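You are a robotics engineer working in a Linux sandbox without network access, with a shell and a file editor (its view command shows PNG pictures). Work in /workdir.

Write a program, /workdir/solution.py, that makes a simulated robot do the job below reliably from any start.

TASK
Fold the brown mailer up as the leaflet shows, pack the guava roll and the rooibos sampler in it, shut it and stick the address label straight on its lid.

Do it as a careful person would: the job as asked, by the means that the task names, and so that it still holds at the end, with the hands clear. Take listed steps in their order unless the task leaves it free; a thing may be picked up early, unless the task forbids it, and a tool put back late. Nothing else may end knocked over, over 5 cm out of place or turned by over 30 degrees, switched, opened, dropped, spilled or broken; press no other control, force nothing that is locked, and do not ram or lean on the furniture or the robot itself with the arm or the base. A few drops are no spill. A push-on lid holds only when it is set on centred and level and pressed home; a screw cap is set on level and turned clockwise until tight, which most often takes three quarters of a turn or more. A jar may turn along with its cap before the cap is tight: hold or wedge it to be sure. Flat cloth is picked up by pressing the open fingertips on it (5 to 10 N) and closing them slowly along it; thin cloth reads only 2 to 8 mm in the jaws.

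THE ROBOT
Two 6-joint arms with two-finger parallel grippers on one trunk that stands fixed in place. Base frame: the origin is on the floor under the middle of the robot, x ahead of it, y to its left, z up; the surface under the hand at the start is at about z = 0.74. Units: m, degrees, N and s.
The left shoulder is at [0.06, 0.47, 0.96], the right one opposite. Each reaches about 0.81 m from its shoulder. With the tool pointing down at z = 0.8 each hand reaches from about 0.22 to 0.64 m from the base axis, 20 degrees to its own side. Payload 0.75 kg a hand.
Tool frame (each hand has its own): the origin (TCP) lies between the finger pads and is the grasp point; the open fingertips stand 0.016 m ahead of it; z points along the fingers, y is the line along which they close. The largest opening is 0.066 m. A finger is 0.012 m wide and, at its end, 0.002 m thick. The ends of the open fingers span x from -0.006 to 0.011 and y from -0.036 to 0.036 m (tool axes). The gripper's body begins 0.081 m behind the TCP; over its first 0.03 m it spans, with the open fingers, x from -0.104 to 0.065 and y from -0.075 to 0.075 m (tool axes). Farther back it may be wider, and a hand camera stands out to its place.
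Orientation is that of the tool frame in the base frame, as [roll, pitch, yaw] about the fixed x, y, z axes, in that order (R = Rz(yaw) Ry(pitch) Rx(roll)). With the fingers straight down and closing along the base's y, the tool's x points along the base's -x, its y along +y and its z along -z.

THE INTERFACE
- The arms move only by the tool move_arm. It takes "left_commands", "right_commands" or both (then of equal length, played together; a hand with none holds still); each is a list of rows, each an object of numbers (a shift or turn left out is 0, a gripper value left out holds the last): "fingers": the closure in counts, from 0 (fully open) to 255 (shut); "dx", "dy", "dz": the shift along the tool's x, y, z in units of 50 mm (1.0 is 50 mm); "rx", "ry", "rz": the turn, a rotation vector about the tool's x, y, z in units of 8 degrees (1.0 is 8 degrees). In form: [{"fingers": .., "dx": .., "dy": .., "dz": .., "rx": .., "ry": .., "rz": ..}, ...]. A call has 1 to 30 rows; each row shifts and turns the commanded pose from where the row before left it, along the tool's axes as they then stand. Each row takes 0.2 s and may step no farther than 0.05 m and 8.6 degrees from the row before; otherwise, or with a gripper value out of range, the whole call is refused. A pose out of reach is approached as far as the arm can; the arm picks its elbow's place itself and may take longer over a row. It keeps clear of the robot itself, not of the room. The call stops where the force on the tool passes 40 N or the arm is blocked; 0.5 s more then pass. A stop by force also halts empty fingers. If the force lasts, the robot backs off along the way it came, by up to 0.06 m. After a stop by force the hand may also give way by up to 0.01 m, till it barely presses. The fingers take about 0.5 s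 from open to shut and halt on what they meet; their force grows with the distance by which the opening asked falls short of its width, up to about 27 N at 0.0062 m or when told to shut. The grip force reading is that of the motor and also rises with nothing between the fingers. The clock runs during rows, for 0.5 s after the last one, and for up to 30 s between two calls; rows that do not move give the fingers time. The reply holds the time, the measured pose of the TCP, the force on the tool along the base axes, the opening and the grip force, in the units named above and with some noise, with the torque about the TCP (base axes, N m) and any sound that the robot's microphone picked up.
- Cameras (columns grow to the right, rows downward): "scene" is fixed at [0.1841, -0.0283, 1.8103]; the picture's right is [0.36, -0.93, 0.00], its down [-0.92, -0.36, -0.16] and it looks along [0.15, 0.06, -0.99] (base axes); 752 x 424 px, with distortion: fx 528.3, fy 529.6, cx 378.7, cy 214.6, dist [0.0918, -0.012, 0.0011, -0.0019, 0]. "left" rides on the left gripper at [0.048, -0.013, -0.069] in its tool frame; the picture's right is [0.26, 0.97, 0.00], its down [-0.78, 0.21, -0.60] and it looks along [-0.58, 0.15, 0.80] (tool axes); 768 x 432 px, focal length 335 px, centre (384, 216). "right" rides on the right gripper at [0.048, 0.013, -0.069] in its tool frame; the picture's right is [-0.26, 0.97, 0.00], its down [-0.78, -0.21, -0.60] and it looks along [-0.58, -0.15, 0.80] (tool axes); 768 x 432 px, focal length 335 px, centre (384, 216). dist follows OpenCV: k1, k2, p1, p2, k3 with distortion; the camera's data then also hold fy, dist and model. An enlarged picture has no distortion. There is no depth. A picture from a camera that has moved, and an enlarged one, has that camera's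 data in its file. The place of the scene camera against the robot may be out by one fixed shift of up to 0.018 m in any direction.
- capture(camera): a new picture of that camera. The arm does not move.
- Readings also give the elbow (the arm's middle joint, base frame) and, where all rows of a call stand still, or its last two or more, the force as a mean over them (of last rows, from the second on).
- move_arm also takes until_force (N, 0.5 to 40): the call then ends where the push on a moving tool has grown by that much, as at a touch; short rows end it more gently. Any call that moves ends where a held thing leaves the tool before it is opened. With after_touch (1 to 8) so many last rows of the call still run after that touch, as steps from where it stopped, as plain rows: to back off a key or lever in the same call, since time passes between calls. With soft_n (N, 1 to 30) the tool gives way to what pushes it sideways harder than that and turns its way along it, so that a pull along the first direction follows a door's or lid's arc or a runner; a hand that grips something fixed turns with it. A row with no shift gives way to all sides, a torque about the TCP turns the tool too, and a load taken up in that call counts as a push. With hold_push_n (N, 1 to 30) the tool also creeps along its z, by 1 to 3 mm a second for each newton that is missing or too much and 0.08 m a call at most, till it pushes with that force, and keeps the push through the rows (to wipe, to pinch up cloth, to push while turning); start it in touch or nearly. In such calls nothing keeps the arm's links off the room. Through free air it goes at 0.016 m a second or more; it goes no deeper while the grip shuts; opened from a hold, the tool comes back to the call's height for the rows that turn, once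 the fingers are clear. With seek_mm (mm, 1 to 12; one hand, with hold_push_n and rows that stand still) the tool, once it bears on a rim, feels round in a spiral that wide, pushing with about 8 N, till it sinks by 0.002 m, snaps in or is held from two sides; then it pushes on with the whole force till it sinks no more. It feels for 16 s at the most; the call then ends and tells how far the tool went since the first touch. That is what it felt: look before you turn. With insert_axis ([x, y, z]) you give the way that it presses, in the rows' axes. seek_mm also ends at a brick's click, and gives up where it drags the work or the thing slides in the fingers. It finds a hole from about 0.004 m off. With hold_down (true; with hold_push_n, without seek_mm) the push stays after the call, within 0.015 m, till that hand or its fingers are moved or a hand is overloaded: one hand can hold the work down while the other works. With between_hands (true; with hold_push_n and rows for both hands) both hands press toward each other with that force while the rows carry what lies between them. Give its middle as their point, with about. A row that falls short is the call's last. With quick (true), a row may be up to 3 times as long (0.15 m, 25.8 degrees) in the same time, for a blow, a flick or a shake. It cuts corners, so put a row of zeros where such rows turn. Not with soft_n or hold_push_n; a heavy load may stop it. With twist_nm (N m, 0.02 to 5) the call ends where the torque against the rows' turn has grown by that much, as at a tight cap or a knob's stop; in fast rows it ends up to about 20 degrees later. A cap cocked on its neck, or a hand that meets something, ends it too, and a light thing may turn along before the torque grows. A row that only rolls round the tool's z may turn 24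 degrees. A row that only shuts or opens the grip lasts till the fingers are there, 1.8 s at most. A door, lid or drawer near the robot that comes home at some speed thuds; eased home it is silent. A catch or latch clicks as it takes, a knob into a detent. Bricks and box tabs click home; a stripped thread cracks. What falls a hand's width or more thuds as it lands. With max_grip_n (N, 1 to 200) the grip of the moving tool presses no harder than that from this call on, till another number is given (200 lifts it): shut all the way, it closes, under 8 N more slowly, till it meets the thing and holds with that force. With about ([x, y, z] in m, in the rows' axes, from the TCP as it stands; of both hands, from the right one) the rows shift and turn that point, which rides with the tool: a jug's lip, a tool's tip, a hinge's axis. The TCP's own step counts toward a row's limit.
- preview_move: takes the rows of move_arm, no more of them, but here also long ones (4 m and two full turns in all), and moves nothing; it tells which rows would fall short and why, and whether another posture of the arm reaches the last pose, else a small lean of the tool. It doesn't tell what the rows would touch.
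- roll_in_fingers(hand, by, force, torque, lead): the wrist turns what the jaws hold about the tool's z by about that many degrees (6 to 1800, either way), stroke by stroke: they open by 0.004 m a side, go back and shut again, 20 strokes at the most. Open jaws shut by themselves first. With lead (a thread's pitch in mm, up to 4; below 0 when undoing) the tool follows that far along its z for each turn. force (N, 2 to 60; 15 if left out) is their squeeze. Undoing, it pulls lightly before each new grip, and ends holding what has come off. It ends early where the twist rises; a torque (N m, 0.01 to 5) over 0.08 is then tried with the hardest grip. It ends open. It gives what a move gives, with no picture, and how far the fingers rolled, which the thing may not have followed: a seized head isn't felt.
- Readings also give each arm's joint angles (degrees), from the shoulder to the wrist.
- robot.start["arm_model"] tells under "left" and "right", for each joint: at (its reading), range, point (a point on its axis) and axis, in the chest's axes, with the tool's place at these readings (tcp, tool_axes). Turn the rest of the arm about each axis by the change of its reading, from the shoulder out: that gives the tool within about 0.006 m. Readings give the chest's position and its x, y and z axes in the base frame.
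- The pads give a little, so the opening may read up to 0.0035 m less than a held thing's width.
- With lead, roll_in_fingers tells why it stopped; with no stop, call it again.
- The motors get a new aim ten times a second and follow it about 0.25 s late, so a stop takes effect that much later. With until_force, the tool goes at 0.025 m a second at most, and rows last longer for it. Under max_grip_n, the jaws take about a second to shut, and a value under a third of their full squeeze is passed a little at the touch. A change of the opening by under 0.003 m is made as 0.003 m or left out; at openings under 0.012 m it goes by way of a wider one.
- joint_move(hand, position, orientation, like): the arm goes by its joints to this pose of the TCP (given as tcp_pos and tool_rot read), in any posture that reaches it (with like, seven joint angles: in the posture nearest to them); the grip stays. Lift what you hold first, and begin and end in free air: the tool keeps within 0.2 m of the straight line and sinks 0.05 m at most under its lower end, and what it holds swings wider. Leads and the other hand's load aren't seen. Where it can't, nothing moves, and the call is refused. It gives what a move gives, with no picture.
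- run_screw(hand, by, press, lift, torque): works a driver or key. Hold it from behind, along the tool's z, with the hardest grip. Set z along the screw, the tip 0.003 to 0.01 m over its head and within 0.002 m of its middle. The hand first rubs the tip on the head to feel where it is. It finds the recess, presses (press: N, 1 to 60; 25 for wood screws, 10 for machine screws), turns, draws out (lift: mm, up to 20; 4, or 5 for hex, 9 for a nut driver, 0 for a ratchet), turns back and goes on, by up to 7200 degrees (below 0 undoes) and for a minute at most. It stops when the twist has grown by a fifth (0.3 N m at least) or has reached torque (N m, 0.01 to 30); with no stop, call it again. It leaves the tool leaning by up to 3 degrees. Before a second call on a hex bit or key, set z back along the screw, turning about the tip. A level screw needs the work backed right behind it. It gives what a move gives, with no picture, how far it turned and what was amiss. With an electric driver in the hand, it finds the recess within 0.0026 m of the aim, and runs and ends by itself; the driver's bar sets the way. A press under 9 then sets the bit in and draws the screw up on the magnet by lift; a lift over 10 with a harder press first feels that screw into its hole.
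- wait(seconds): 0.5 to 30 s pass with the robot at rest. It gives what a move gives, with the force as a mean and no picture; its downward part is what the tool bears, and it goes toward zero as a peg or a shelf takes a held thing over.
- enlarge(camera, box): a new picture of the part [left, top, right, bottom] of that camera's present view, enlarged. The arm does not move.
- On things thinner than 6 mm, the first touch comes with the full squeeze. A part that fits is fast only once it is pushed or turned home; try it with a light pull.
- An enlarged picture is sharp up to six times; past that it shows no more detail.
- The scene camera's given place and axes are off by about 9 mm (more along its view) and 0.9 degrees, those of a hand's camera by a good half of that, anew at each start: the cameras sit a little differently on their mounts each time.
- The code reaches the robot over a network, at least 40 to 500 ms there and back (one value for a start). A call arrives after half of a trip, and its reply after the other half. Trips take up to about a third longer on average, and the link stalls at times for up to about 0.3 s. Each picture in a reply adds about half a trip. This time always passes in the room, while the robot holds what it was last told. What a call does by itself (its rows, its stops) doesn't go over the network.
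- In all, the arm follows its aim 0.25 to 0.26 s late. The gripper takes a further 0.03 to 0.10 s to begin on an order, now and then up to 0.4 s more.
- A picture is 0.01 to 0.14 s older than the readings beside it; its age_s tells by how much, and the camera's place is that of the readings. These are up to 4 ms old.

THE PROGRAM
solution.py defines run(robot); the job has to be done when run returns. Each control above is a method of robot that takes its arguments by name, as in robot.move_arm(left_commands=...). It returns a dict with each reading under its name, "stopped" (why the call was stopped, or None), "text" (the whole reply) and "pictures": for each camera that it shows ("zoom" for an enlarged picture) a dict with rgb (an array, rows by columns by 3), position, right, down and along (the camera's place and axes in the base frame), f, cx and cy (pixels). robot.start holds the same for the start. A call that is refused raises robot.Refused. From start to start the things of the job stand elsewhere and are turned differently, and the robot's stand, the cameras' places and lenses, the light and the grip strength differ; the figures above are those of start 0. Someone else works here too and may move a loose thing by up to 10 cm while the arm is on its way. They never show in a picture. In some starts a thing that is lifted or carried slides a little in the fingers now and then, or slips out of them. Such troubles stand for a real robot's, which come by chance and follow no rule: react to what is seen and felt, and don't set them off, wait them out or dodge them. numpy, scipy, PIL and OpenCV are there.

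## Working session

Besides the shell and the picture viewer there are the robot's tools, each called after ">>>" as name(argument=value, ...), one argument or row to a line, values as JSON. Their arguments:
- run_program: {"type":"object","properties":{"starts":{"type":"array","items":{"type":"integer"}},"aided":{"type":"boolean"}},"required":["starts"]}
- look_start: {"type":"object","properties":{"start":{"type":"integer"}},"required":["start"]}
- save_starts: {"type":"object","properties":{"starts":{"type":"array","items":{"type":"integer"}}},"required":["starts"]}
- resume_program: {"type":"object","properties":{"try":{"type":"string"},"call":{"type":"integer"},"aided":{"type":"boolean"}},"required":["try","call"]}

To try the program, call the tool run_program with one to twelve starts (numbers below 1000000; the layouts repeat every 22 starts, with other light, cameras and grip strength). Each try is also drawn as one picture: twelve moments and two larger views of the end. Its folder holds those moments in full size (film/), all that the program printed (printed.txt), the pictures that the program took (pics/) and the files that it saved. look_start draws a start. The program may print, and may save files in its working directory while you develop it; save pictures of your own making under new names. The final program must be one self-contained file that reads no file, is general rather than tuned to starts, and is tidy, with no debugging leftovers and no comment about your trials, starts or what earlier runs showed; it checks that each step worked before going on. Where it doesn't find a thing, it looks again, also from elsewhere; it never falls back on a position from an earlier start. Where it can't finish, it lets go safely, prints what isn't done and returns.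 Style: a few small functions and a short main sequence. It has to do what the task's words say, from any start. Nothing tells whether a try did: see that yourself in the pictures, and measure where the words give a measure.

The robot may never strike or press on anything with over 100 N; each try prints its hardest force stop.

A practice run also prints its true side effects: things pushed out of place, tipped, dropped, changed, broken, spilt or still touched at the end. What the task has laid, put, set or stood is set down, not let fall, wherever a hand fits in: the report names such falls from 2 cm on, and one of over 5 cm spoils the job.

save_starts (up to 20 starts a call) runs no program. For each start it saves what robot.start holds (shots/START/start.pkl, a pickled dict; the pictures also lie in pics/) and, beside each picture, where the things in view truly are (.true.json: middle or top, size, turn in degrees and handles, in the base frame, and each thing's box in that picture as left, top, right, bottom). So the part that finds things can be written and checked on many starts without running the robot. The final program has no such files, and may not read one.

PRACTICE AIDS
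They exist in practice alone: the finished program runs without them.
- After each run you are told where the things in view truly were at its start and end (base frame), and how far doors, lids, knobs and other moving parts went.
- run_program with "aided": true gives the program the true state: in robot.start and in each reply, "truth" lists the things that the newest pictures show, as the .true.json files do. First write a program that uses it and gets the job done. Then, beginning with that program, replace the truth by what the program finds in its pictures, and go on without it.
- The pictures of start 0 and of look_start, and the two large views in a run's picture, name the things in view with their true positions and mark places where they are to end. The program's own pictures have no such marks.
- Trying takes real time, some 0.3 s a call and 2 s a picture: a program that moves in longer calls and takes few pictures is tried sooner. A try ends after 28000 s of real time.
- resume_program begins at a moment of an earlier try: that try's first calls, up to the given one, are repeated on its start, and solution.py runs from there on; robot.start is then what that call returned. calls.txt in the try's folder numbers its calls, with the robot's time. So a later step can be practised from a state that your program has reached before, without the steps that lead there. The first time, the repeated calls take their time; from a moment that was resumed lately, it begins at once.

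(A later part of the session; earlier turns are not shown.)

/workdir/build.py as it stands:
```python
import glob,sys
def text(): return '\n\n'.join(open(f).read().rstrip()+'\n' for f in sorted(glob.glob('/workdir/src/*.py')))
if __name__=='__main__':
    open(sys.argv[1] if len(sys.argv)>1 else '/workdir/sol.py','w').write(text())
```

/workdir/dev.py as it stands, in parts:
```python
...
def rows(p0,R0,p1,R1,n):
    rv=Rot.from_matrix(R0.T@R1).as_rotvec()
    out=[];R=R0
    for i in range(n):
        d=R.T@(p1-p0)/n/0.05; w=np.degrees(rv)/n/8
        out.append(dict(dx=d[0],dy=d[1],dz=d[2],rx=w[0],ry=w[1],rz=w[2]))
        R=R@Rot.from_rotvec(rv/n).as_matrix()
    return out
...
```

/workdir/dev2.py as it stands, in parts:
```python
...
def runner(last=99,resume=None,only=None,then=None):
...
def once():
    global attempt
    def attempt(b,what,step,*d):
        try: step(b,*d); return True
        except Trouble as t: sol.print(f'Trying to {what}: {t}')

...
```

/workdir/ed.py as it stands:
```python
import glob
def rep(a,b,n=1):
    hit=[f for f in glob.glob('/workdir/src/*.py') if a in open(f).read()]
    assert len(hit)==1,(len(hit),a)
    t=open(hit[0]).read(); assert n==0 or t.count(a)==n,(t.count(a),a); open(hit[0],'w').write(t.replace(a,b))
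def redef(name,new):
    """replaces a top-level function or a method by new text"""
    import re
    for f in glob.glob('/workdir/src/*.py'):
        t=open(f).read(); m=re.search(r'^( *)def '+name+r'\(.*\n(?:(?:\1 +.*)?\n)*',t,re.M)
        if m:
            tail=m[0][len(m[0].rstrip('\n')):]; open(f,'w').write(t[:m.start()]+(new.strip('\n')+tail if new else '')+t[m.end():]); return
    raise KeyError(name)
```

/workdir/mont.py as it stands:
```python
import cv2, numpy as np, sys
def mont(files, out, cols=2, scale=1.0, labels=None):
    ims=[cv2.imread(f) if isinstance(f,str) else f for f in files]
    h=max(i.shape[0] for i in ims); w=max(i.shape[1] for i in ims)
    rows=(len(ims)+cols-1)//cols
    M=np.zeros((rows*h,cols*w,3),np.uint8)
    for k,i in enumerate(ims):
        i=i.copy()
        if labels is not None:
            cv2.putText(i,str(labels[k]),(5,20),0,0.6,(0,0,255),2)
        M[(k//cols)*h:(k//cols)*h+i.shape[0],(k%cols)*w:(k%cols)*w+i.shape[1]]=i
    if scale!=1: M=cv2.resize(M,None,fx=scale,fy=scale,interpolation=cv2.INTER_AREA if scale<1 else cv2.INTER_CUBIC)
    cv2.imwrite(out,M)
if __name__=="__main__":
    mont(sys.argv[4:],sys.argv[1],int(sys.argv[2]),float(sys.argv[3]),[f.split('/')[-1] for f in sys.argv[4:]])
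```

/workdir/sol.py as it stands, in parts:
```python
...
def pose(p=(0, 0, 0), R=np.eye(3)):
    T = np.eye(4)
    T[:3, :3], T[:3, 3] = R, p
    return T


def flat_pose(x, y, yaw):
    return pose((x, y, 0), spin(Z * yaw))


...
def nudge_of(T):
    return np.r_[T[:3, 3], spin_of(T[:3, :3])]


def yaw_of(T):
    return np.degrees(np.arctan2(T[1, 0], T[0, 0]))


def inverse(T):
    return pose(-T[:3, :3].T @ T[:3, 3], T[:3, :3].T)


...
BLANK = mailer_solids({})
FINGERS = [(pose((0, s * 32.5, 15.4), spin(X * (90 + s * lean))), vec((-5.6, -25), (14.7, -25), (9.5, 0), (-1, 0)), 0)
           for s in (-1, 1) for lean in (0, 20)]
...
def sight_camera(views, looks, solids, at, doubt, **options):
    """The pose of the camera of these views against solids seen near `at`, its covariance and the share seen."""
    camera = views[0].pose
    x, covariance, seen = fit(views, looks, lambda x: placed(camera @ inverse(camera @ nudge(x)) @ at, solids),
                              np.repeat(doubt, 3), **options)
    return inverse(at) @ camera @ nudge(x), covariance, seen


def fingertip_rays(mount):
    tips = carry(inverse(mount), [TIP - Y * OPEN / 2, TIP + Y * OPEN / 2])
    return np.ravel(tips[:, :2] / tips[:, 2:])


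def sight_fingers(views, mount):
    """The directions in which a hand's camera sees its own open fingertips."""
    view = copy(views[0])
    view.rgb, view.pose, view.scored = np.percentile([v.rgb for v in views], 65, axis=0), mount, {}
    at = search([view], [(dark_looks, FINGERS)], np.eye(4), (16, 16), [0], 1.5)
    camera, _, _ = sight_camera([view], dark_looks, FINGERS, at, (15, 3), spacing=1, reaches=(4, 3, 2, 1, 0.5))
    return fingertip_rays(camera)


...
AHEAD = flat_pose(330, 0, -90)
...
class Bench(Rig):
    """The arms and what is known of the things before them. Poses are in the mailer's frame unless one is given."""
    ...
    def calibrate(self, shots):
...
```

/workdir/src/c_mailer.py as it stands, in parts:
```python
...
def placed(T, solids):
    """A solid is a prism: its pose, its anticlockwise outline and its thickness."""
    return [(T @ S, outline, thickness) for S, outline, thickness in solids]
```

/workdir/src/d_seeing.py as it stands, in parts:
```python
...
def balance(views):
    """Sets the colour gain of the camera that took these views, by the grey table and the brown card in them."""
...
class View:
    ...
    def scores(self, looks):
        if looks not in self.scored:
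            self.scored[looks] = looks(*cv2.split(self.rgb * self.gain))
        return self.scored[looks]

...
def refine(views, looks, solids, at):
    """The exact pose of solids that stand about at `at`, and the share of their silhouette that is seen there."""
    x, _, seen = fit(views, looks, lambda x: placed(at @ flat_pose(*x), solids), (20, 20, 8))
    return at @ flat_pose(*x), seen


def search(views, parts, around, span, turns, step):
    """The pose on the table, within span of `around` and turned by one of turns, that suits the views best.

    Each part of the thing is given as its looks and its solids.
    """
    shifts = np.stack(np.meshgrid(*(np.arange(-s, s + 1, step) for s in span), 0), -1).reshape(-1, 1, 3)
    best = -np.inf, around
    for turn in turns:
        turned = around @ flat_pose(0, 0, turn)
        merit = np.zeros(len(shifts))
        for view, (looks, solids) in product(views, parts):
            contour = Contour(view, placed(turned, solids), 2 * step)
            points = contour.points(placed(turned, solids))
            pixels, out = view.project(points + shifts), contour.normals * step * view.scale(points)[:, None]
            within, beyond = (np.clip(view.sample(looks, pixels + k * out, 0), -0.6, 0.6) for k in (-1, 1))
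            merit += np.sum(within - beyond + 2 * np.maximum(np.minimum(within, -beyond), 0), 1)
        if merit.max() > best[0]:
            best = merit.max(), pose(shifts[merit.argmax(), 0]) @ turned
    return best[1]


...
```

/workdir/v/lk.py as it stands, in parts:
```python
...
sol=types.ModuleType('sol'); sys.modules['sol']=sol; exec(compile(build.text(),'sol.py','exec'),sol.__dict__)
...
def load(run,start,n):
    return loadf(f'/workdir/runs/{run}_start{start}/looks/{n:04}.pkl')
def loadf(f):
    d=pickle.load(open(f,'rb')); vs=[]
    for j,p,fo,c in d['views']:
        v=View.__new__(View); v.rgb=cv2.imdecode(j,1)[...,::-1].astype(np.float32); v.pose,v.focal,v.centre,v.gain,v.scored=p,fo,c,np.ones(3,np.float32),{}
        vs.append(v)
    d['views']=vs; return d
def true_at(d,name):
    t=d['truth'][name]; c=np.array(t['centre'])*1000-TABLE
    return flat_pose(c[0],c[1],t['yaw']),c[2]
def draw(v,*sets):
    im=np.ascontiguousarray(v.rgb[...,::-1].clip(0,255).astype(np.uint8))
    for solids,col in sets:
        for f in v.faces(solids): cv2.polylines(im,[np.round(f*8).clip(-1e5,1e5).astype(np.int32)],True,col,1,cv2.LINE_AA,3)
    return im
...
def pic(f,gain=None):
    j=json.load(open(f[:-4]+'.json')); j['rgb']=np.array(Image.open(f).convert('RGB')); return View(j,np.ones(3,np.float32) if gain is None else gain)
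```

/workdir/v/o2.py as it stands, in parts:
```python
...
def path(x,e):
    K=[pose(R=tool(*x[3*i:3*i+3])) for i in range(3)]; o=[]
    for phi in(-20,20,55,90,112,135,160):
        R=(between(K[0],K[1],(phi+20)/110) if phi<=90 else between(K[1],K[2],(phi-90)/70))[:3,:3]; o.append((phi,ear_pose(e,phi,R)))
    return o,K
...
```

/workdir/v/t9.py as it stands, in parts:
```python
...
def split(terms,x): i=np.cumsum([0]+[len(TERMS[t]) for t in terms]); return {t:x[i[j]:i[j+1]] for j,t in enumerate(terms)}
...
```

View /workdir/v/a.png

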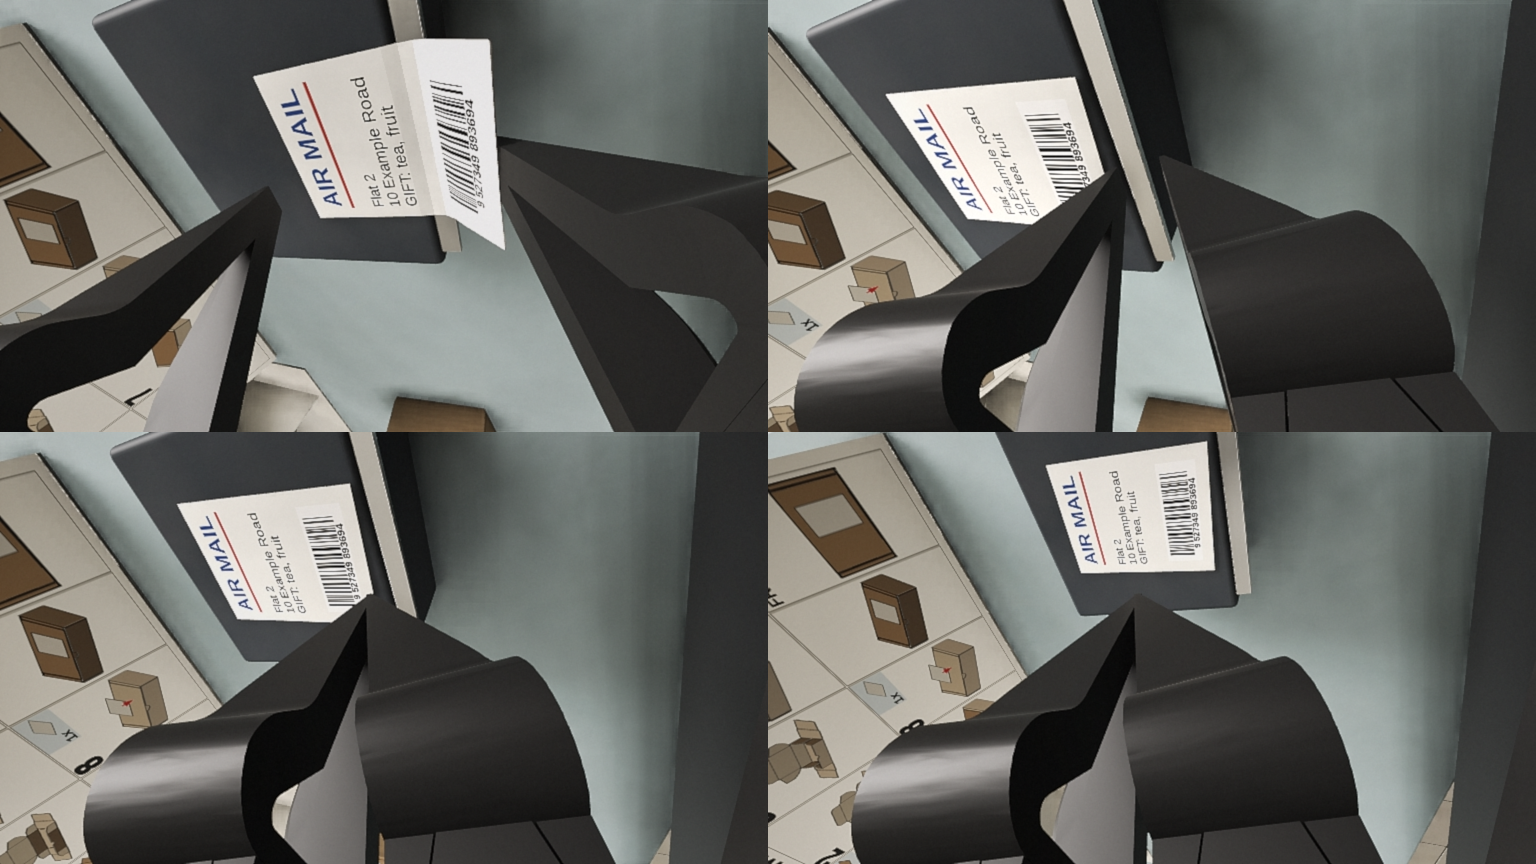

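```bash
cd /workdir/v && cat > t_347.py <<'E'
from lk import *
D='/workdir/runs/099_start347/pics/'; rows=[]
for k,T in (('037',flat_pose(325,-55,-121)),('098',flat_pose(328,-15,-95))):
    v=pic(D+k+'_zoom.png'); balance([v])
    at = search([v], [(card_looks, BLANK)], AHEAD, (150, 250), range(-70, 71, 4), 10)
    at, seen = refine([v], card_looks, BLANK, at); print(k,at[:2,3],yaw_of(at).round(1),round(seen,2),v.rgb.shape)
    rows.append(np.hstack([draw(v,(placed(at,BLANK),(0,0,255))),cv2.cvtColor((v.scores(card_looks).clip(-1,1)*127+128).astype(np.uint8),cv2.COLOR_GRAY2BGR)]))
cv2.imwrite('a.png',np.vstack(rows))
E
python t_347.py; cd ..; cat > solution.py <<'E'
import sys; sys.path.insert(0,'/workdir')
from dev2 import *
import dev2; dev2.once()
run=runner(last=3)
E
```

```text
037 [322.2 -24.9] -118.7 0.53 (421, 752, 3)
098 [329.7  36.7] -95.4 0.54 (421, 752, 3)
```

View /workdir/v/a.png

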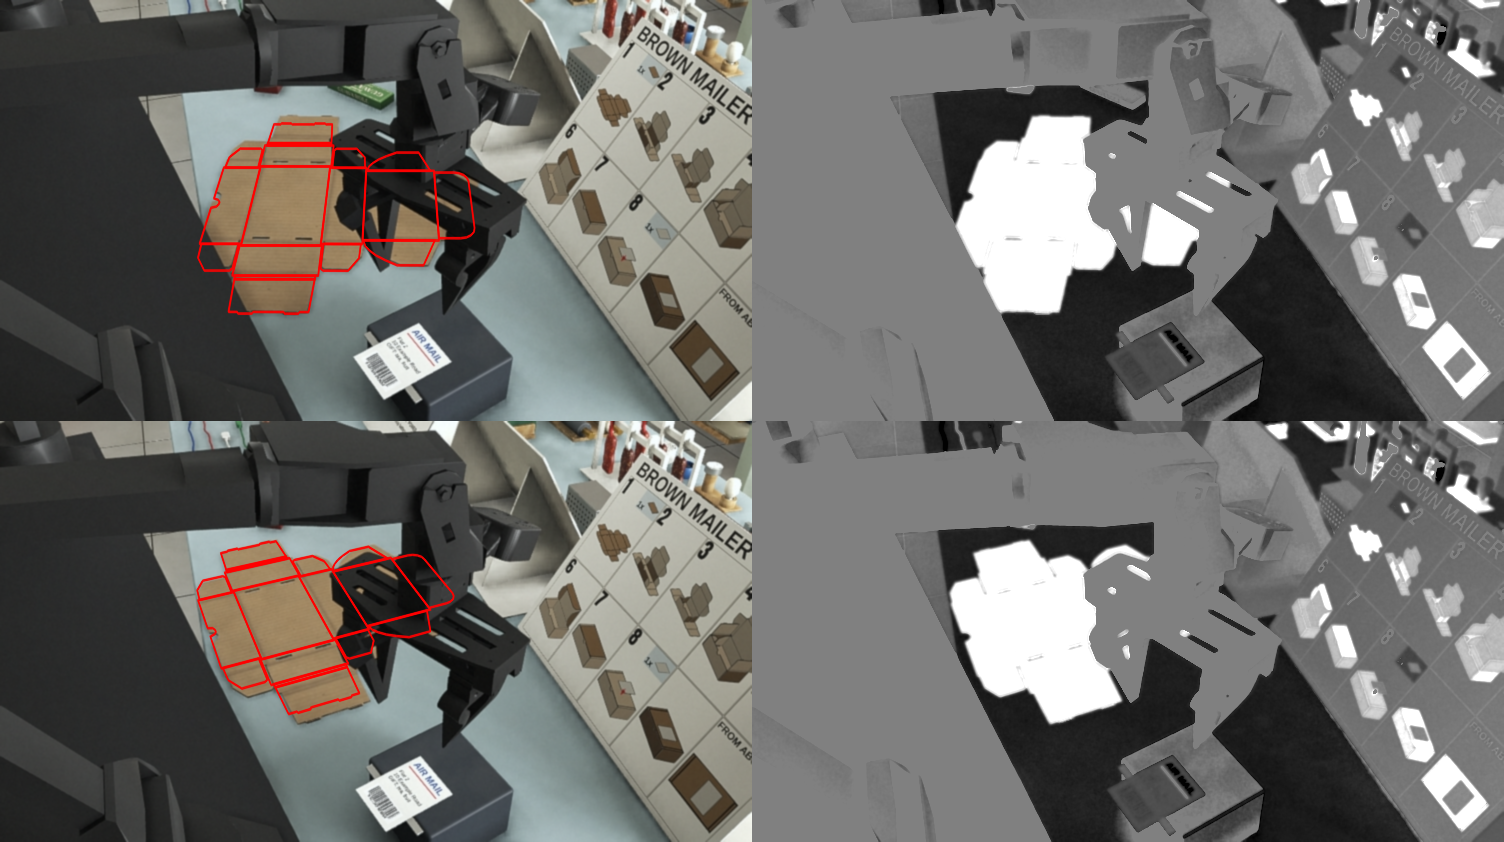

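>>> run_program(
  starts=[342,347],
  aided=true,
)

```text
start 342: the program ran to its end; ended at 248 s after 127 calls; force stops 0; side effects: none; picture: runs/104_start342/film.png
truly, at the start (base frame, m): brown mailer middle [0.319, -0.14, 0.741], turned -121.0 degrees; guava roll middle [0.534, 0.146, 0.748], turned -96.0 degrees; brown mailer inside top [0.323, -0.142, 0.743], turned -121.0 degrees; rooibos sampler middle [0.353, 0.22, 0.749], turned -41.0 degrees; address label middle [0.295, -0.448, 0.815], turned -99.0 degrees; label feeder middle [0.336, -0.454, 0.777], turned -99.0 degrees; brown mailer right lid wing middle [0.414, -0.317, 0.741], turned to 0.0 degrees (shut 90.0, open 0.0); mailer leaflet middle [0.678, -0.385, 0.873], turned -103.0 degrees; brown mailer left front ear middle [0.305, 0.001, 0.741], turned to -0.0 degrees (shut 90.0, open 0.0); brown mailer tuck flap middle [0.535, -0.268, 0.741], turned to -0.0 degrees (shut 90.0, open 0.0); brown mailer lid middle [0.466, -0.227, 0.741], turned to -0.0 degrees (shut 90.0, open 0.0); brown mailer right back ear middle [0.334, -0.282, 0.741], turned to 0.0 degrees (shut 90.0, open 0.0); brown mailer left outer wall middle [0.382, -0.035, 0.741], turned to -0.0 degrees (shut 90.0, open 0.0); brown mailer left wall top middle [0.398, -0.006, 0.741], turned to 0.0 degrees (shut 90.0, open 0.0); brown mailer left inner wall middle [0.415, 0.022, 0.741], turned to 0.0 degrees (shut 90.0, open 0.0); brown mailer front wall middle [0.245, -0.097, 0.741], turned to 0.0 degrees (shut 90.0, open 0.0)
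truly, at the end (base frame, m): brown mailer middle [0.328, -0.037, 0.742], turned -92.0 degrees; guava roll middle [0.56, 0.218, 0.748], turned -65.0 degrees; brown mailer inside top [0.332, -0.038, 0.743], turned -92.0 degrees; rooibos sampler middle [0.348, 0.273, 0.749], turned -40.0 degrees; address label middle [0.295, -0.448, 0.815], turned -99.0 degrees; label feeder middle [0.336, -0.454, 0.777], turned -99.0 degrees; blue plug middle [0.32, 0.467, 0.746], turned 169.0 degrees; white plug middle [0.383, 0.426, 0.746], turned 169.0 degrees; brown mailer right inner wall middle [0.321, -0.225, 0.742], turned to 0.0 degrees (shut 90.0, open 0.0); brown mailer right wall top middle [0.323, -0.193, 0.742], turned to 0.0 degrees (shut 90.0, open 0.0); brown mailer right outer wall middle [0.324, -0.16, 0.742], turned to 0.0 degrees (shut 90.0, open 0.0)
truly, parts that move: brown mailer right lid wing turns from 90 (shut) to 0 (open) degrees: 0 at the start, 0 to 0 on the way, 0 at the end; brown mailer left front ear turns from 90 (shut) to 0 (open) degrees: -0 at the start, -0 to -0 on the way, 0 at the end; brown mailer tuck flap turns from 90 (shut) to 0 (open) degrees: -0 at the start, -0 to -0 on the way, 0 at the end; brown mailer lid turns from 90 (shut) to 0 (open) degrees: -0 at the start, -0 to -0 on the way, 0 at the end; brown mailer right back ear turns from 90 (shut) to 0 (open) degrees: 0 at the start, 0 to 0 on the way, 0 at the end; brown mailer left outer wall turns from 90 (shut) to 0 (open) degrees: -0 at the start, -0 to -0 on the way, -0 at the end; brown mailer left wall top turns from 90 (shut) to 0 (open) degrees: 0 at the start, 0 to 0.2 on the way, 0.2 at the end; brown mailer left inner wall turns from 90 (shut) to 0 (open) degrees: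 0 at the start, 0 to 0 on the way, 0 at the end

start 347: the program ran to its end; ended at 81 s after 28 calls; force stops 0; side effects: none; picture: runs/104_start347/film.png
truly, at the start (base frame, m): brown mailer middle [0.325, -0.055, 0.741], turned -121.0 degrees; guava roll middle [0.546, 0.155, 0.748], turned 113.0 degrees; brown mailer inside top [0.329, -0.057, 0.743], turned -121.0 degrees; rooibos sampler middle [0.43, 0.278, 0.749], turned -130.0 degrees; address label middle [0.299, -0.433, 0.815], turned -87.0 degrees; brown mailer left front ear middle [0.311, 0.087, 0.741], turned to -0.0 degrees (shut 90.0, open 0.0); brown mailer left outer wall middle [0.388, 0.051, 0.741], turned to -0.0 degrees (shut 90.0, open 0.0); brown mailer left wall top middle [0.405, 0.079, 0.741], turned to 0.0 degrees (shut 90.0, open 0.0); brown mailer left inner wall middle [0.421, 0.107, 0.741], turned to 0.0 degrees (shut 90.0, open 0.0); brown mailer front wall middle [0.252, -0.011, 0.741], turned to 0.0 degrees (shut 90.0, open 0.0); brown mailer left back ear middle [0.457, 0.001, 0.741], turned to 0.0 degrees (shut 90.0, open 0.0); brown mailer right back ear middle [0.339, -0.197, 0.741], turned to 0.0 degrees (shut 90.0, open 0.0); brown mailer right outer wall middle [0.262, -0.161, 0.741], turned to -0.0 degrees (shut 90.0, open 0.0); brown mailer back wall middle [0.399, -0.099, 0.741], turned to -0.0 degrees (shut 90.0, open 0.0); brown mailer right wall top middle [0.246, -0.189, 0.741], turned to 0.0 degrees (shut 90.0, open 0.0); brown mailer right inner wall middle [0.229, -0.217, 0.741], turned to 0.0 degrees (shut 90.0, open 0.0)
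truly, at the end (base frame, m): brown mailer middle [0.325, -0.055, 0.741], turned -121.0 degrees; guava roll middle [0.546, 0.155, 0.748], turned 113.0 degrees; brown mailer inside top [0.329, -0.057, 0.743], turned -121.0 degrees; rooibos sampler middle [0.43, 0.278, 0.749], turned -130.0 degrees; address label middle [0.299, -0.433, 0.815], turned -87.0 degrees; label feeder middle [0.341, -0.431, 0.777], turned -87.0 degrees; brown mailer right inner wall middle [0.229, -0.217, 0.741], turned to 0.0 degrees (shut 90.0, open 0.0); brown mailer right lid wing middle [0.42, -0.232, 0.741], turned to 0.0 degrees (shut 90.0, open 0.0); brown mailer right back ear middle [0.339, -0.197, 0.741], turned to 0.0 degrees (shut 90.0, open 0.0); brown mailer right wall top middle [0.246, -0.189, 0.741], turned to 0.0 degrees (shut 90.0, open 0.0); brown mailer right outer wall middle [0.262, -0.161, 0.741], turned to -0.0 degrees (shut 90.0, open 0.0)
truly, parts that move: brown mailer left front ear turns from 90 (shut) to 0 (open) degrees: -0 at the start, -0 to -0 on the way, -0 at the end; brown mailer left outer wall turns from 90 (shut) to 0 (open) degrees: -0 at the start, -0 to -0 on the way, -0 at the end; brown mailer left wall top turns from 90 (shut) to 0 (open) degrees: 0 at the start, 0 to 0 on the way, 0 at the end; brown mailer left inner wall turns from 90 (shut) to 0 (open) degrees: 0 at the start, 0 to 0 on the way, 0 at the end; brown mailer front wall turns from 90 (shut) to 0 (open) degrees: 0 at the start, 0 to 0 on the way, 0 at the end; brown mailer left back ear turns from 90 (shut) to 0 (open) degrees: 0 at the start, 0 to 0 on the way, 0 at the end; brown mailer right back ear turns from 90 (shut) to 0 (open) degrees: 0 at the start, 0 to 0 on the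 way, 0 at the end; brown mailer right outer wall turns from 90 (shut) to 0 (open) degrees: -0 at the start, -0 to -0 on the way, -0 at the end
28 Trying to find the mailer: the cameras do not agree on the mailer
FAILED 0 find the mailer
```

```bash
cd /workdir && python build.py solution.py; grep -h "CAL\|##\|!!" runs/104_*/trace.txt | cut -c1-260
```

```text
0 ## 0 find the mailer t=0 box (330,0,-90)
27 CAL 0.7 -4.5 -0.3 [ 1.1 -0.   0.4 -1.7 -0.8  1.6] [-1.2  0.1 -0.   3.8  1.9  0.9] [1.2 1.2 0.8 0.8 1.3 1.5 0.8 0.7 1.3 1.2]
27 ## 1 find the other things and make room t=66 box (315,-138,-121)
80 ## 2 lay the mailer square t=147 box (315,-138,-121)
96 ## 3 measure the mailer t=174 box (324,-36,-92)
127 CAL -0.4 -3.1 -0.6 [ 1.  -0.3  0.2 -1.8 -0.6  1.5] [-1.3 -0.1 -0.1  3.7  2.3  0.8] [2.3 2.  1.1 1.7 1.6 3.  1.8 1.2 1.3 2.  1.8 1.  1.6 1.7 2.3 4.6 3.3 1.3 1.2 1.1 2.8 2.3]
127 ## 4 raise the back wall t=247 box (325,-36,-92)
0 ## 0 find the mailer t=0 box (330,0,-90)
28 !! Trying to find the mailer: the cameras do not agree on the mailer
```

```bash
cd /workdir/v && cat t_cal2.py; cat > t_cal3.py <<'E'
from lk import *
import sol
run,s=sys.argv[1:3]; D=f'/workdir/runs/{run}_start{s}/'
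f=next(f for f in sorted(glob.glob(D+'looks/*.pkl')) if pickle.load(open(f,'rb'))['kind']=='cal'); L=loadf(f)
k=max(int(x.split('/')[-1][:-4]) for x in glob.glob(D+'ck/*.pkl') if int(x.split('/')[-1][:-4])<L['n'])
d=pickle.load(open(D+f'ck/{k}.pkl','rb'))[0]; b=Bench.__new__(Bench); b.__dict__.update(d)
shots=[(side,v,q) for (side,q),v in zip(L['q'],L['views'])]
T,_=true_at(L,'brown mailer'); print('guess',nudge_of(inverse(T)@b.box))
_sb,_adj=sol.sight_blank,sol.adjust
def sb(view,near,**k): r=_sb(view,near,**k); print(f'{r[2]:.2f}',end=' '); return r
def adj(*a): r=_adj(*a); print('\n',r[1],nudge_of(inverse(T)@r[0][-1])[[0,1,5]],*[a.joint_errors[0] for a in b.arms.values()]); return r
sol.sight_blank,sol.adjust=sb,adj
try: b.calibrate(shots)
except Trouble as t: print(t)
cv2.imwrite('a.png',np.vstack([np.hstack([cv2.resize(draw(v,(placed(b.blanks[-1],BLANK),(0,0,255))),(384,216)) for _,v,_ in (shots+shots)[i:i+4]]) for i in (0,4,8)]))
E
python t_cal3.py 104 347
```

```text
from lk import *
import time
def replay(d,verbose=False):
    f=[f for f in sorted(glob.glob(d+'/looks/00[0-9]*.pkl')) if pickle.load(open(f,'rb'))['kind']=='cal'][0]
    p=loadf(f); st=pickle.load(open(d+'/ck0.pkl','rb'))[0]
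    b=Bench.__new__(Bench); b.__dict__.update(st); b.where=lambda s:np.eye(4)
    ck=max(int(x.split('/')[-1][:-4]) for x in glob.glob(d+'/ck/*.pkl') if int(x.split('/')[-1][:-4])<p['n'])
    b.box=pickle.load(open(f'{d}/ck/{ck}.pkl','rb'))[0]['box']
    log=[]; A=sol.adjust; S=sol.sight_camera; seen=[]
    def adj(*a):
        r=A(*a); log.append((r[1],np.array(seen[-10:]),[x.joint_errors[0].copy() for x in b.arms.values()])); return r
    def sc(v,l,*a,**k):
        r=S(v,l,*a,**k)
        if l is card_looks: seen.append(r[2])
        return r
    sol.adjust,sol.sight_camera=adj,sc; t=time.time(); ok=True
    import os; rg=np.random.default_rng(int(d[-3:])); dq={k:rg.normal(size=6)*ARM_DOUBT[:6]*float(os.environ.get('N',0)) for k in SIDES}
    try: b.calibrate([(k,v,q+dq[k]) for (k,q),v in zip(p['q'],p['views'])])
    except Trouble: ok=False
    sol.adjust,sol.sight_camera=A,S
    o=f'{d[-12:]} {ok} {time.time()-t:.0f}s'
    for m,s,e in log if verbose else log[-1:]: o+=f'  n={len(m)} max {m.max():.1f} minseen {s.min():.2f} firstpass {len(log[0][0])} q3 {e[0][3]:.1f} {e[1][3]:.1f}'+(f' {e[0]} {e[1]}' if verbose else '')
    return o
if __name__=='__main__':
    from multiprocessing import Pool
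    ds=[d for a in sys.argv[1:] for d in sorted(glob.glob('/workdir/runs/'+a+'*'))]
    for o in Pool(2).starmap(replay,[(d,len(ds)<3) for d in ds]): print(o)
guess [-24.4 -17.9   0.    0.    0.    2.3]
0.07 0.38 0.17 0.17 0.04 0.35 0.06 0.21 0.05 0.22 0.91 0.90 0.22 0.41 0.12 0.61 0.08 0.48 0.99 0.99 
 [1.2 1.3 2.7 1.7] [-3.2  5.7  0.1] [ 0.  0.  0. -0.  0.  0.] [ 0.5  0.1  0.  -2.8 -0.4  4.1]Traceback (most recent call last):
  File "/workdir/v/t_cal3.py", line 13, in <module>
    try: b.calibrate(shots)
         ~~~~~~~~~~~^^^^^^^
  File "sol.py", line 900, in calibrate
    if np.sum(misfits[len(self.sightings):] < 5) < len(shots) - 2:
                       ^^^^^^^^^^^^^^^^
  File "sol.py", line 282, in where
    arm, q = self.arms[side], self.joints(side)
                              ~~~~~~~~~~~^^^^^^
  File "sol.py", line 279, in joints
    return self.read(side, "joint angles")[[0, 1, 3, 4, 5, 6]]
           ~~~~~~~~~^^^^^^^^^^^^^^^^^^^^^^
  File "sol.py", line 272, in read
    return np.array(self.reply[f"{self.arms[side].name}_{what}"])
                    ^^^^^^^^^^
AttributeError: 'Bench' object has no attribute 'reply'
```

View /workdir/v/a.png

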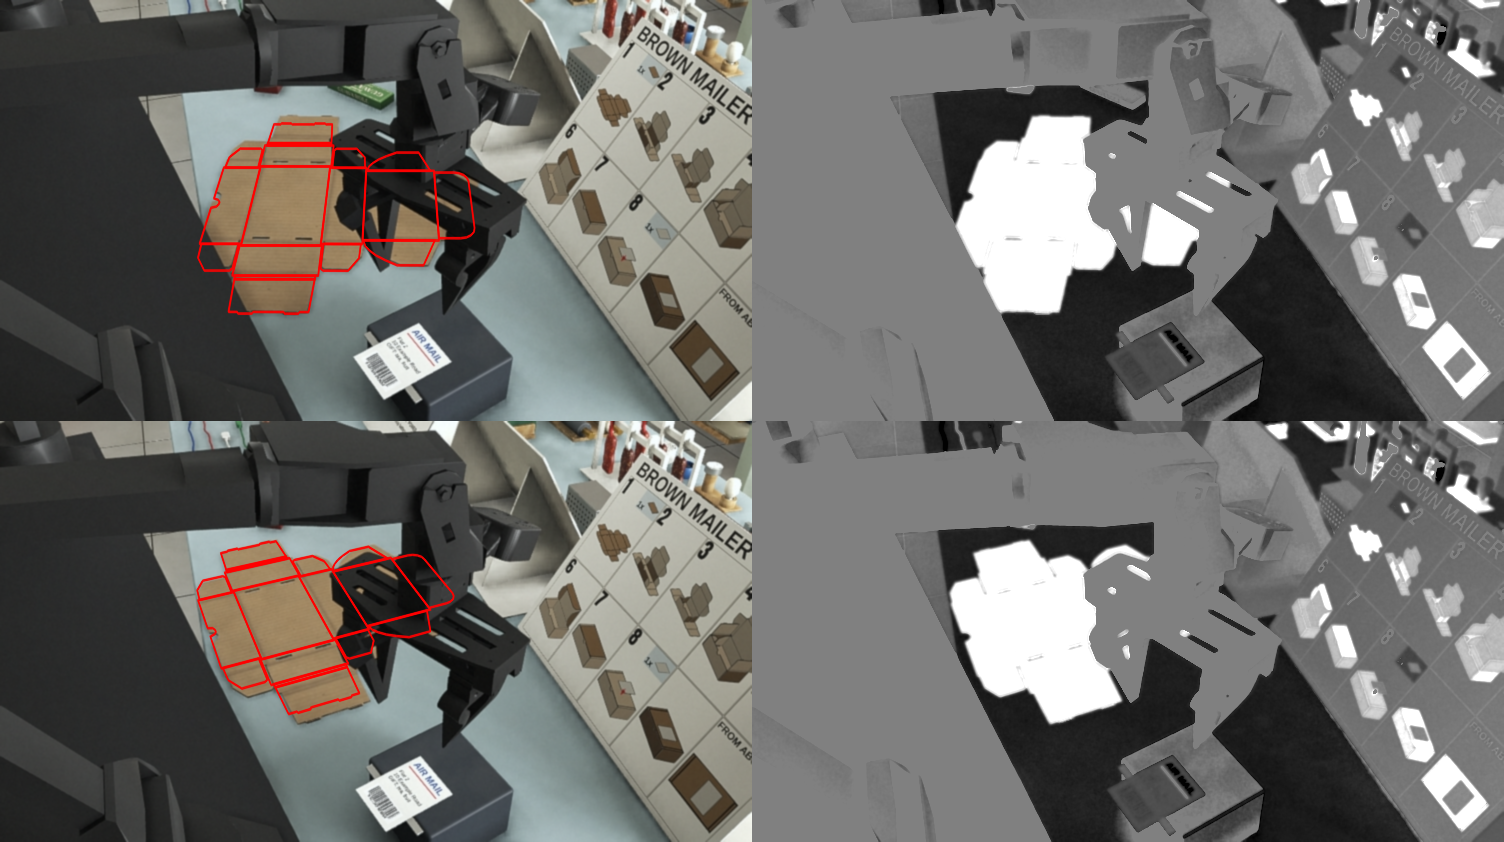

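```bash
cd /workdir/v && sed -i 's/b.__dict__.update(d)/b.__dict__.update(d); b.where=lambda s:np.eye(4)/' t_cal3.py && python t_cal3.py 104 347
```

```text
guess [-24.4 -17.9   0.    0.    0.    2.3]
0.07 0.38 0.17 0.17 0.04 0.35 0.06 0.21 0.05 0.22 0.91 0.90 0.22 0.41 0.12 0.61 0.08 0.48 0.99 0.99 
 [1.2 1.3 2.7 1.7] [-3.2  5.7  0.1] [ 0.  0.  0. -0.  0.  0.] [ 0.5  0.1  0.  -2.8 -0.4  4.1]
0.99 0.22 0.24 0.27 0.59 0.39 0.95 0.25 1.00 0.35 0.91 0.91 0.41 0.41 0.61 0.61 0.49 0.49 0.99 0.99 
 [6.7 3.2 2.2 1.9 2.  1.2 1.1 1.8] [-6.9 -4.4  0.7] [ 0.2  0.   0.9 -2.1  0.7  0.1] [ 1.3  0.6 -0.4 -2.8 -0.5  4. ]
0.99 0.48 0.60 0.95 1.00 0.91 0.41 0.61 0.49 0.99 
 [ 5.  11.9  8.1  5.3  1.8  2.3  0.8  1.5  0.9  2. ] [-5.2 -4.5  0.7] [ 0.6  0.1  0.4 -2.2  0.8  1.1] [ 1.4  0.6 -0.2 -2.8 -0.6  3.9]
the cameras do not agree on the mailer
```

View /workdir/v/a.png

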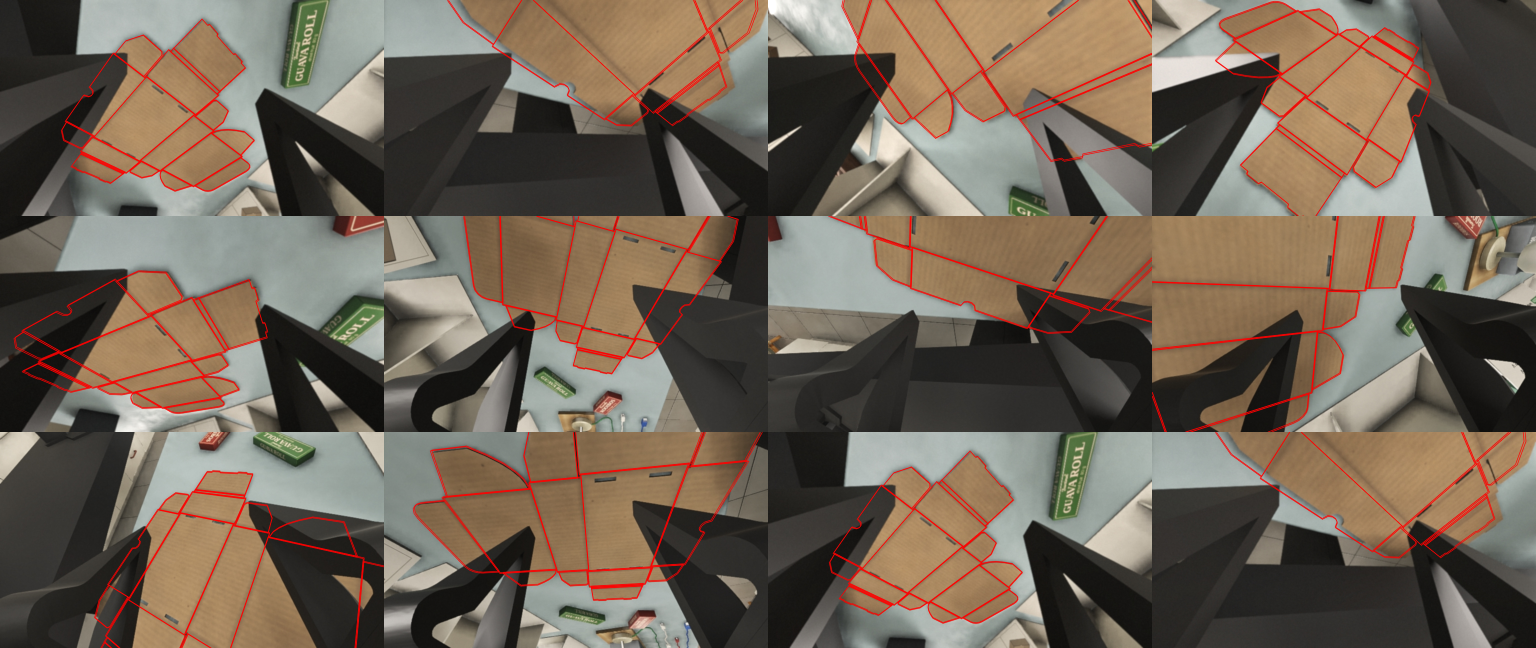

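```bash
cd /workdir/v && ls ../shots | tr '\n' ' '; cat > t_mounts.py <<'E'
from lk import *
seen={}
for f in sorted(glob.glob('/workdir/runs/0[789]*/ck4.pkl')+glob.glob('/workdir/runs/10*/ck4.pkl')):
    try: d,_,_,_,sc=pickle.load(open(f,'rb'))
    except Exception as e: continue
    D=f.rsplit('/',1)[0]
    try: v=pic(D+'/pics/000_scene.png')
    except Exception: continue
    seen[D.split('start')[1]]=np.r_[nudge_of(inverse(v.pose)@sc[0]),*[nudge_of(inverse(a.told_mount)@a.mount) for a in d['arms'].values()]]
A=np.array(list(seen.values())); print(len(A)); print(A.std(0)); print(np.abs(A).max(0)); print(np.sort(A[:,2])[[0,1,2,3,-4,-3,-2,-1]],np.sort(np.r_[A[:,8],A[:,14]])[[0,1,2,3,-4,-3,-2,-1]])
L=load('104',347,28); d=pickle.load(open('/workdir/runs/104_start347/ck0.pkl','rb'))[0]; ims=[]
for s,a in d['arms'].items():
    views=[v for (k,_),v in zip(L['q'],L['views']) if k==s]; view=copy(views[0]); mount=a.told_mount
    view.rgb, view.pose, view.scored = np.percentile([v.rgb for v in views], 65, axis=0), mount, {}
    for z in (0,-10,-20,10):
        at = search([view], [(dark_looks, FINGERS)], pose(Z*z), (24, 24), [0], 1.5)
        camera, _, sn = sight_camera([view], dark_looks, FINGERS, at, (15, 3), spacing=1, reaches=(4, 3, 2, 1, 0.5))
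        print(s,view.focal,at[:3,3],nudge_of(inverse(mount)@camera),round(sn,2),fingertip_rays(camera)*335)
E
python t_mounts.py
```

```text
0 1 10 11 12 13 14 15 16 17 18 19 2 20 21 22 23 3 31 37 39 4 43 44 5 6 61 65 7 8 9 63
[8.3 9.4 9.9 0.5 0.4 0.6 2.9 2.8 6.4 0.3 0.3 0.3 2.8 2.7 7.1 0.3 0.3 0.2]
[21.6 21.5 25.1  1.4  1.   1.8  7.3  6.5 17.7  0.7  0.7  0.8  8.4  6.  21.3  0.7  0.8  0.8]
[-20.1 -18.9 -17.4 -14.7  16.1  18.   24.8  25.1] [-14.4 -13.2 -12.7 -11.   15.1  17.4  17.7  21.3]
-1 335.3 [ 4.5 -4.5  0. ] [ 3.1  4.1  5.3  0.4 -0.8  1.1] 0.4 [-130.6  -91.2  109.1  -38.3]
-1 335.3 [  7.5   1.5 -10. ] [ 1.7 -0.4 15.3  0.  -2.1 -0.6] 0.68 [-131.   -88.9  136.9  -23.6]
-1 335.3 [ 10.5  -4.5 -20. ] [ 2.5 -3.1 22.5 -0.7 -0.9  0.8] 0.45 [-160.9  -86.5  136.1  -21.7]
-1 335.3 [-1.5 -7.5 10. ] [ 3.1  4.2  5.1  0.3 -0.8  1.1] 0.4 [-130.6  -91.2  108.7  -38.6]
1 335.3 [-6.   4.5  0. ] [-5.1  0.2 -9.4  1.1  0.4  0.2] 0.67 [-88.3 -16.5 115.  -64.1]
1 335.3 [ -1.5   0.  -10. ] [ 1.  -6.4  8.8  0.8 -0.   3. ] 0.48 [-124.4    7.8  116.5  -60.5]
1 335.3 [  4.5  13.5 -20. ] [-11.4  -5.7   9.4  -0.4   1.4  -3.2] 0.46 [-88.4 -13.2 164.9 -54.7]
1 335.3 [-9.   1.5 10. ] [-5.1  0.2 -9.4  1.1  0.4  0.2] 0.67 [-88.3 -16.5 115.  -64.1]
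```

```bash
cd /workdir; cp -r src old/src_099; python - <<'E'
from ed import *
rep('''    """The pose on the table, within span of `around` and turned by one of turns, that suits the views best.

    Each part of the thing is given as its looks and its solids.
    """
    shifts = np.stack(np.meshgrid(*(np.arange(-s, s + 1, step) for s in span), 0), -1).reshape(-1, 1, 3)
''','''    """The level pose, within span of `around` and turned by one of turns, that suits the views best.

    The span is in x and y, or in z too. Each part of the thing is given as its looks and its solids.
    """
    shifts = np.stack(np.meshgrid(*(np.arange(-s, s + 1, step) for s in (*span, 0)[:3])), -1).reshape(-1, 1, 3)
''')
rep('np.eye(4), (16, 16), [0], 1.5)','np.eye(4), (16, 16, 30), [0], 1.2)')
E
cd v; cat > t_fing3.py <<'E'
from lk import *
def one(D):
    fs=[f for f in sorted(glob.glob(D+'/looks/0[01]*.pkl')) if os.path.getsize(f)>5e5 and pickle.load(open(f,'rb'))['kind']=='cal']
    d=pickle.load(open(D+('/ck4.pkl' if os.path.exists(D+'/ck4.pkl') else '/ck0.pkl'),'rb'))[0]; o=D[-12:]
    for f in fs[:2]:
        L=loadf(f)
        for s,a in d['arms'].items():
            r=sight_fingers([v for (k,_),v in zip(L['q'],L['views']) if k==s],a.told_mount)
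            o+=f' {np.abs(r-a.tip_rays).max()*335:.1f}' if a.tip_rays is not None else f' {r*335}'
    return o
import os
if __name__=='__main__':
    from multiprocessing import Pool
    ds={f.split('start')[1].split('/')[0]:f.rsplit('/',1)[0] for f in sorted(glob.glob('/workdir/runs/0[789]*/ck0.pkl')+glob.glob('/workdir/runs/10*/ck0.pkl'))}
    print(' | '.join(Pool(2).map(one,list(ds.values()))).replace('_start',':'))
E
time OMP_NUM_THREADS=1 timeout 570 python t_fing3.py
```

```text
070:110 0.1 0.3 0.0 0.0 | 070:111 1.0 1.0 0.0 0.0 | 070:112 0.1 0.1 0.0 0.0 | 070:115 0.0 0.1 0.0 0.0 | 070:122 0.5 0.5 0.0 0.0 | 070:129 0.4 0.7 0.0 0.0 | 074:220 0.4 0.3 0.0 0.0 | 074:223 0.1 0.0 0.0 0.0 | 074:224 0.1 0.4 0.0 0.0 | 074:226 0.1 0.2 0.0 0.0 | 074:227 0.2 0.3 0.0 0.0 | 074:228 0.6 0.6 0.0 0.0 | 074:229 0.4 0.6 0.0 0.0 | 074:230 0.1 0.6 0.0 0.0 | 074:231 0.1 0.1 0.0 0.0 | 074:233 0.5 0.2 0.0 0.0 | 074:234 0.1 0.0 0.0 0.0 | 074:235 0.1 0.1 0.0 0.0 | 077:236 0.1 0.0 0.0 0.0 | 077:237 0.4 0.1 0.0 0.0 | 077:238 0.1 1.0 0.0 0.0 | 077:240 0.5 0.1 0.0 0.0 | 077:241 0.1 0.1 0.0 0.0 | 077:242 0.3 0.6 0.0 0.0 | 077:243 0.2 0.4 0.0 0.0 | 077:244 0.1 0.2 0.0 0.0 | 077:245 0.8 1.0 0.0 0.0 | 077:246 0.4 0.5 0.0 0.0 | 077:247 0.5 0.4 0.0 0.0 | 077:248 0.2 0.5 0.0 0.0 | 082:264 0.9 0.1 0.0 0.0 | 082:265 0.4 0.3 0.0 0.0 | 082:269 0.7 0.1 0.0 0.0 | 082:270 0.2 0.1 0.0 0.0 | 096:272 0.3 0.8 0.0 0.0 | 082:275 0.4 0.6 0.0 0.0 | 096:276 0.1 0.3 0.0 0.0 | 082:277 0.3 0.1 0.0 0.0 | 082:278 0.2 0.6 | 096:281 0.1 0.8 0.0 0.0 | 096:282 0.4 0.4 0.0 0.0 | 082:283 0.0 0.0 0.0 0.0 | 095:288 0.1 0.2 0.0 0.0 | 095:289 0.1 0.3 0.0 0.0 | 095:290 0.4 0.5 0.0 0.0 | 095:292 0.1 0.3 0.0 0.0 | 095:293 0.1 0.1 0.0 0.0 | 095:295 0.1 0.0 0.0 0.0 | 095:296 0.3 0.1 0.0 0.0 | 095:298 0.1 0.0 0.0 0.0 | 095:301 0.1 0.0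 0.0 0.0 | 095:302 0.2 0.2 0.0 0.0 | 095:306 0.7 0.1 0.0 0.0 | 096:307 0.6 0.1 0.0 0.0 | 096:308 1.0 0.4 0.0 0.0 | 096:309 0.5 0.1 0.0 0.0 | 096:313 0.4 0.2 0.0 0.0 | 096:319 1.0 0.0 0.0 0.0 | 096:321 0.8 0.1 0.0 0.0 | 096:322 1.0 0.7 0.0 0.0 | 096:327 0.2 0.8 0.0 0.0 | 098:332 0.7 0.2 0.0 0.0 | 104:342 0.1 0.5 0.0 0.0 | 104:347 [-131.   -88.9  136.9  -23.6] [-88.3 -16.5 115.  -64.1]
real	0m53.493s
user	1m28.848s
sys	0m12.853s
```

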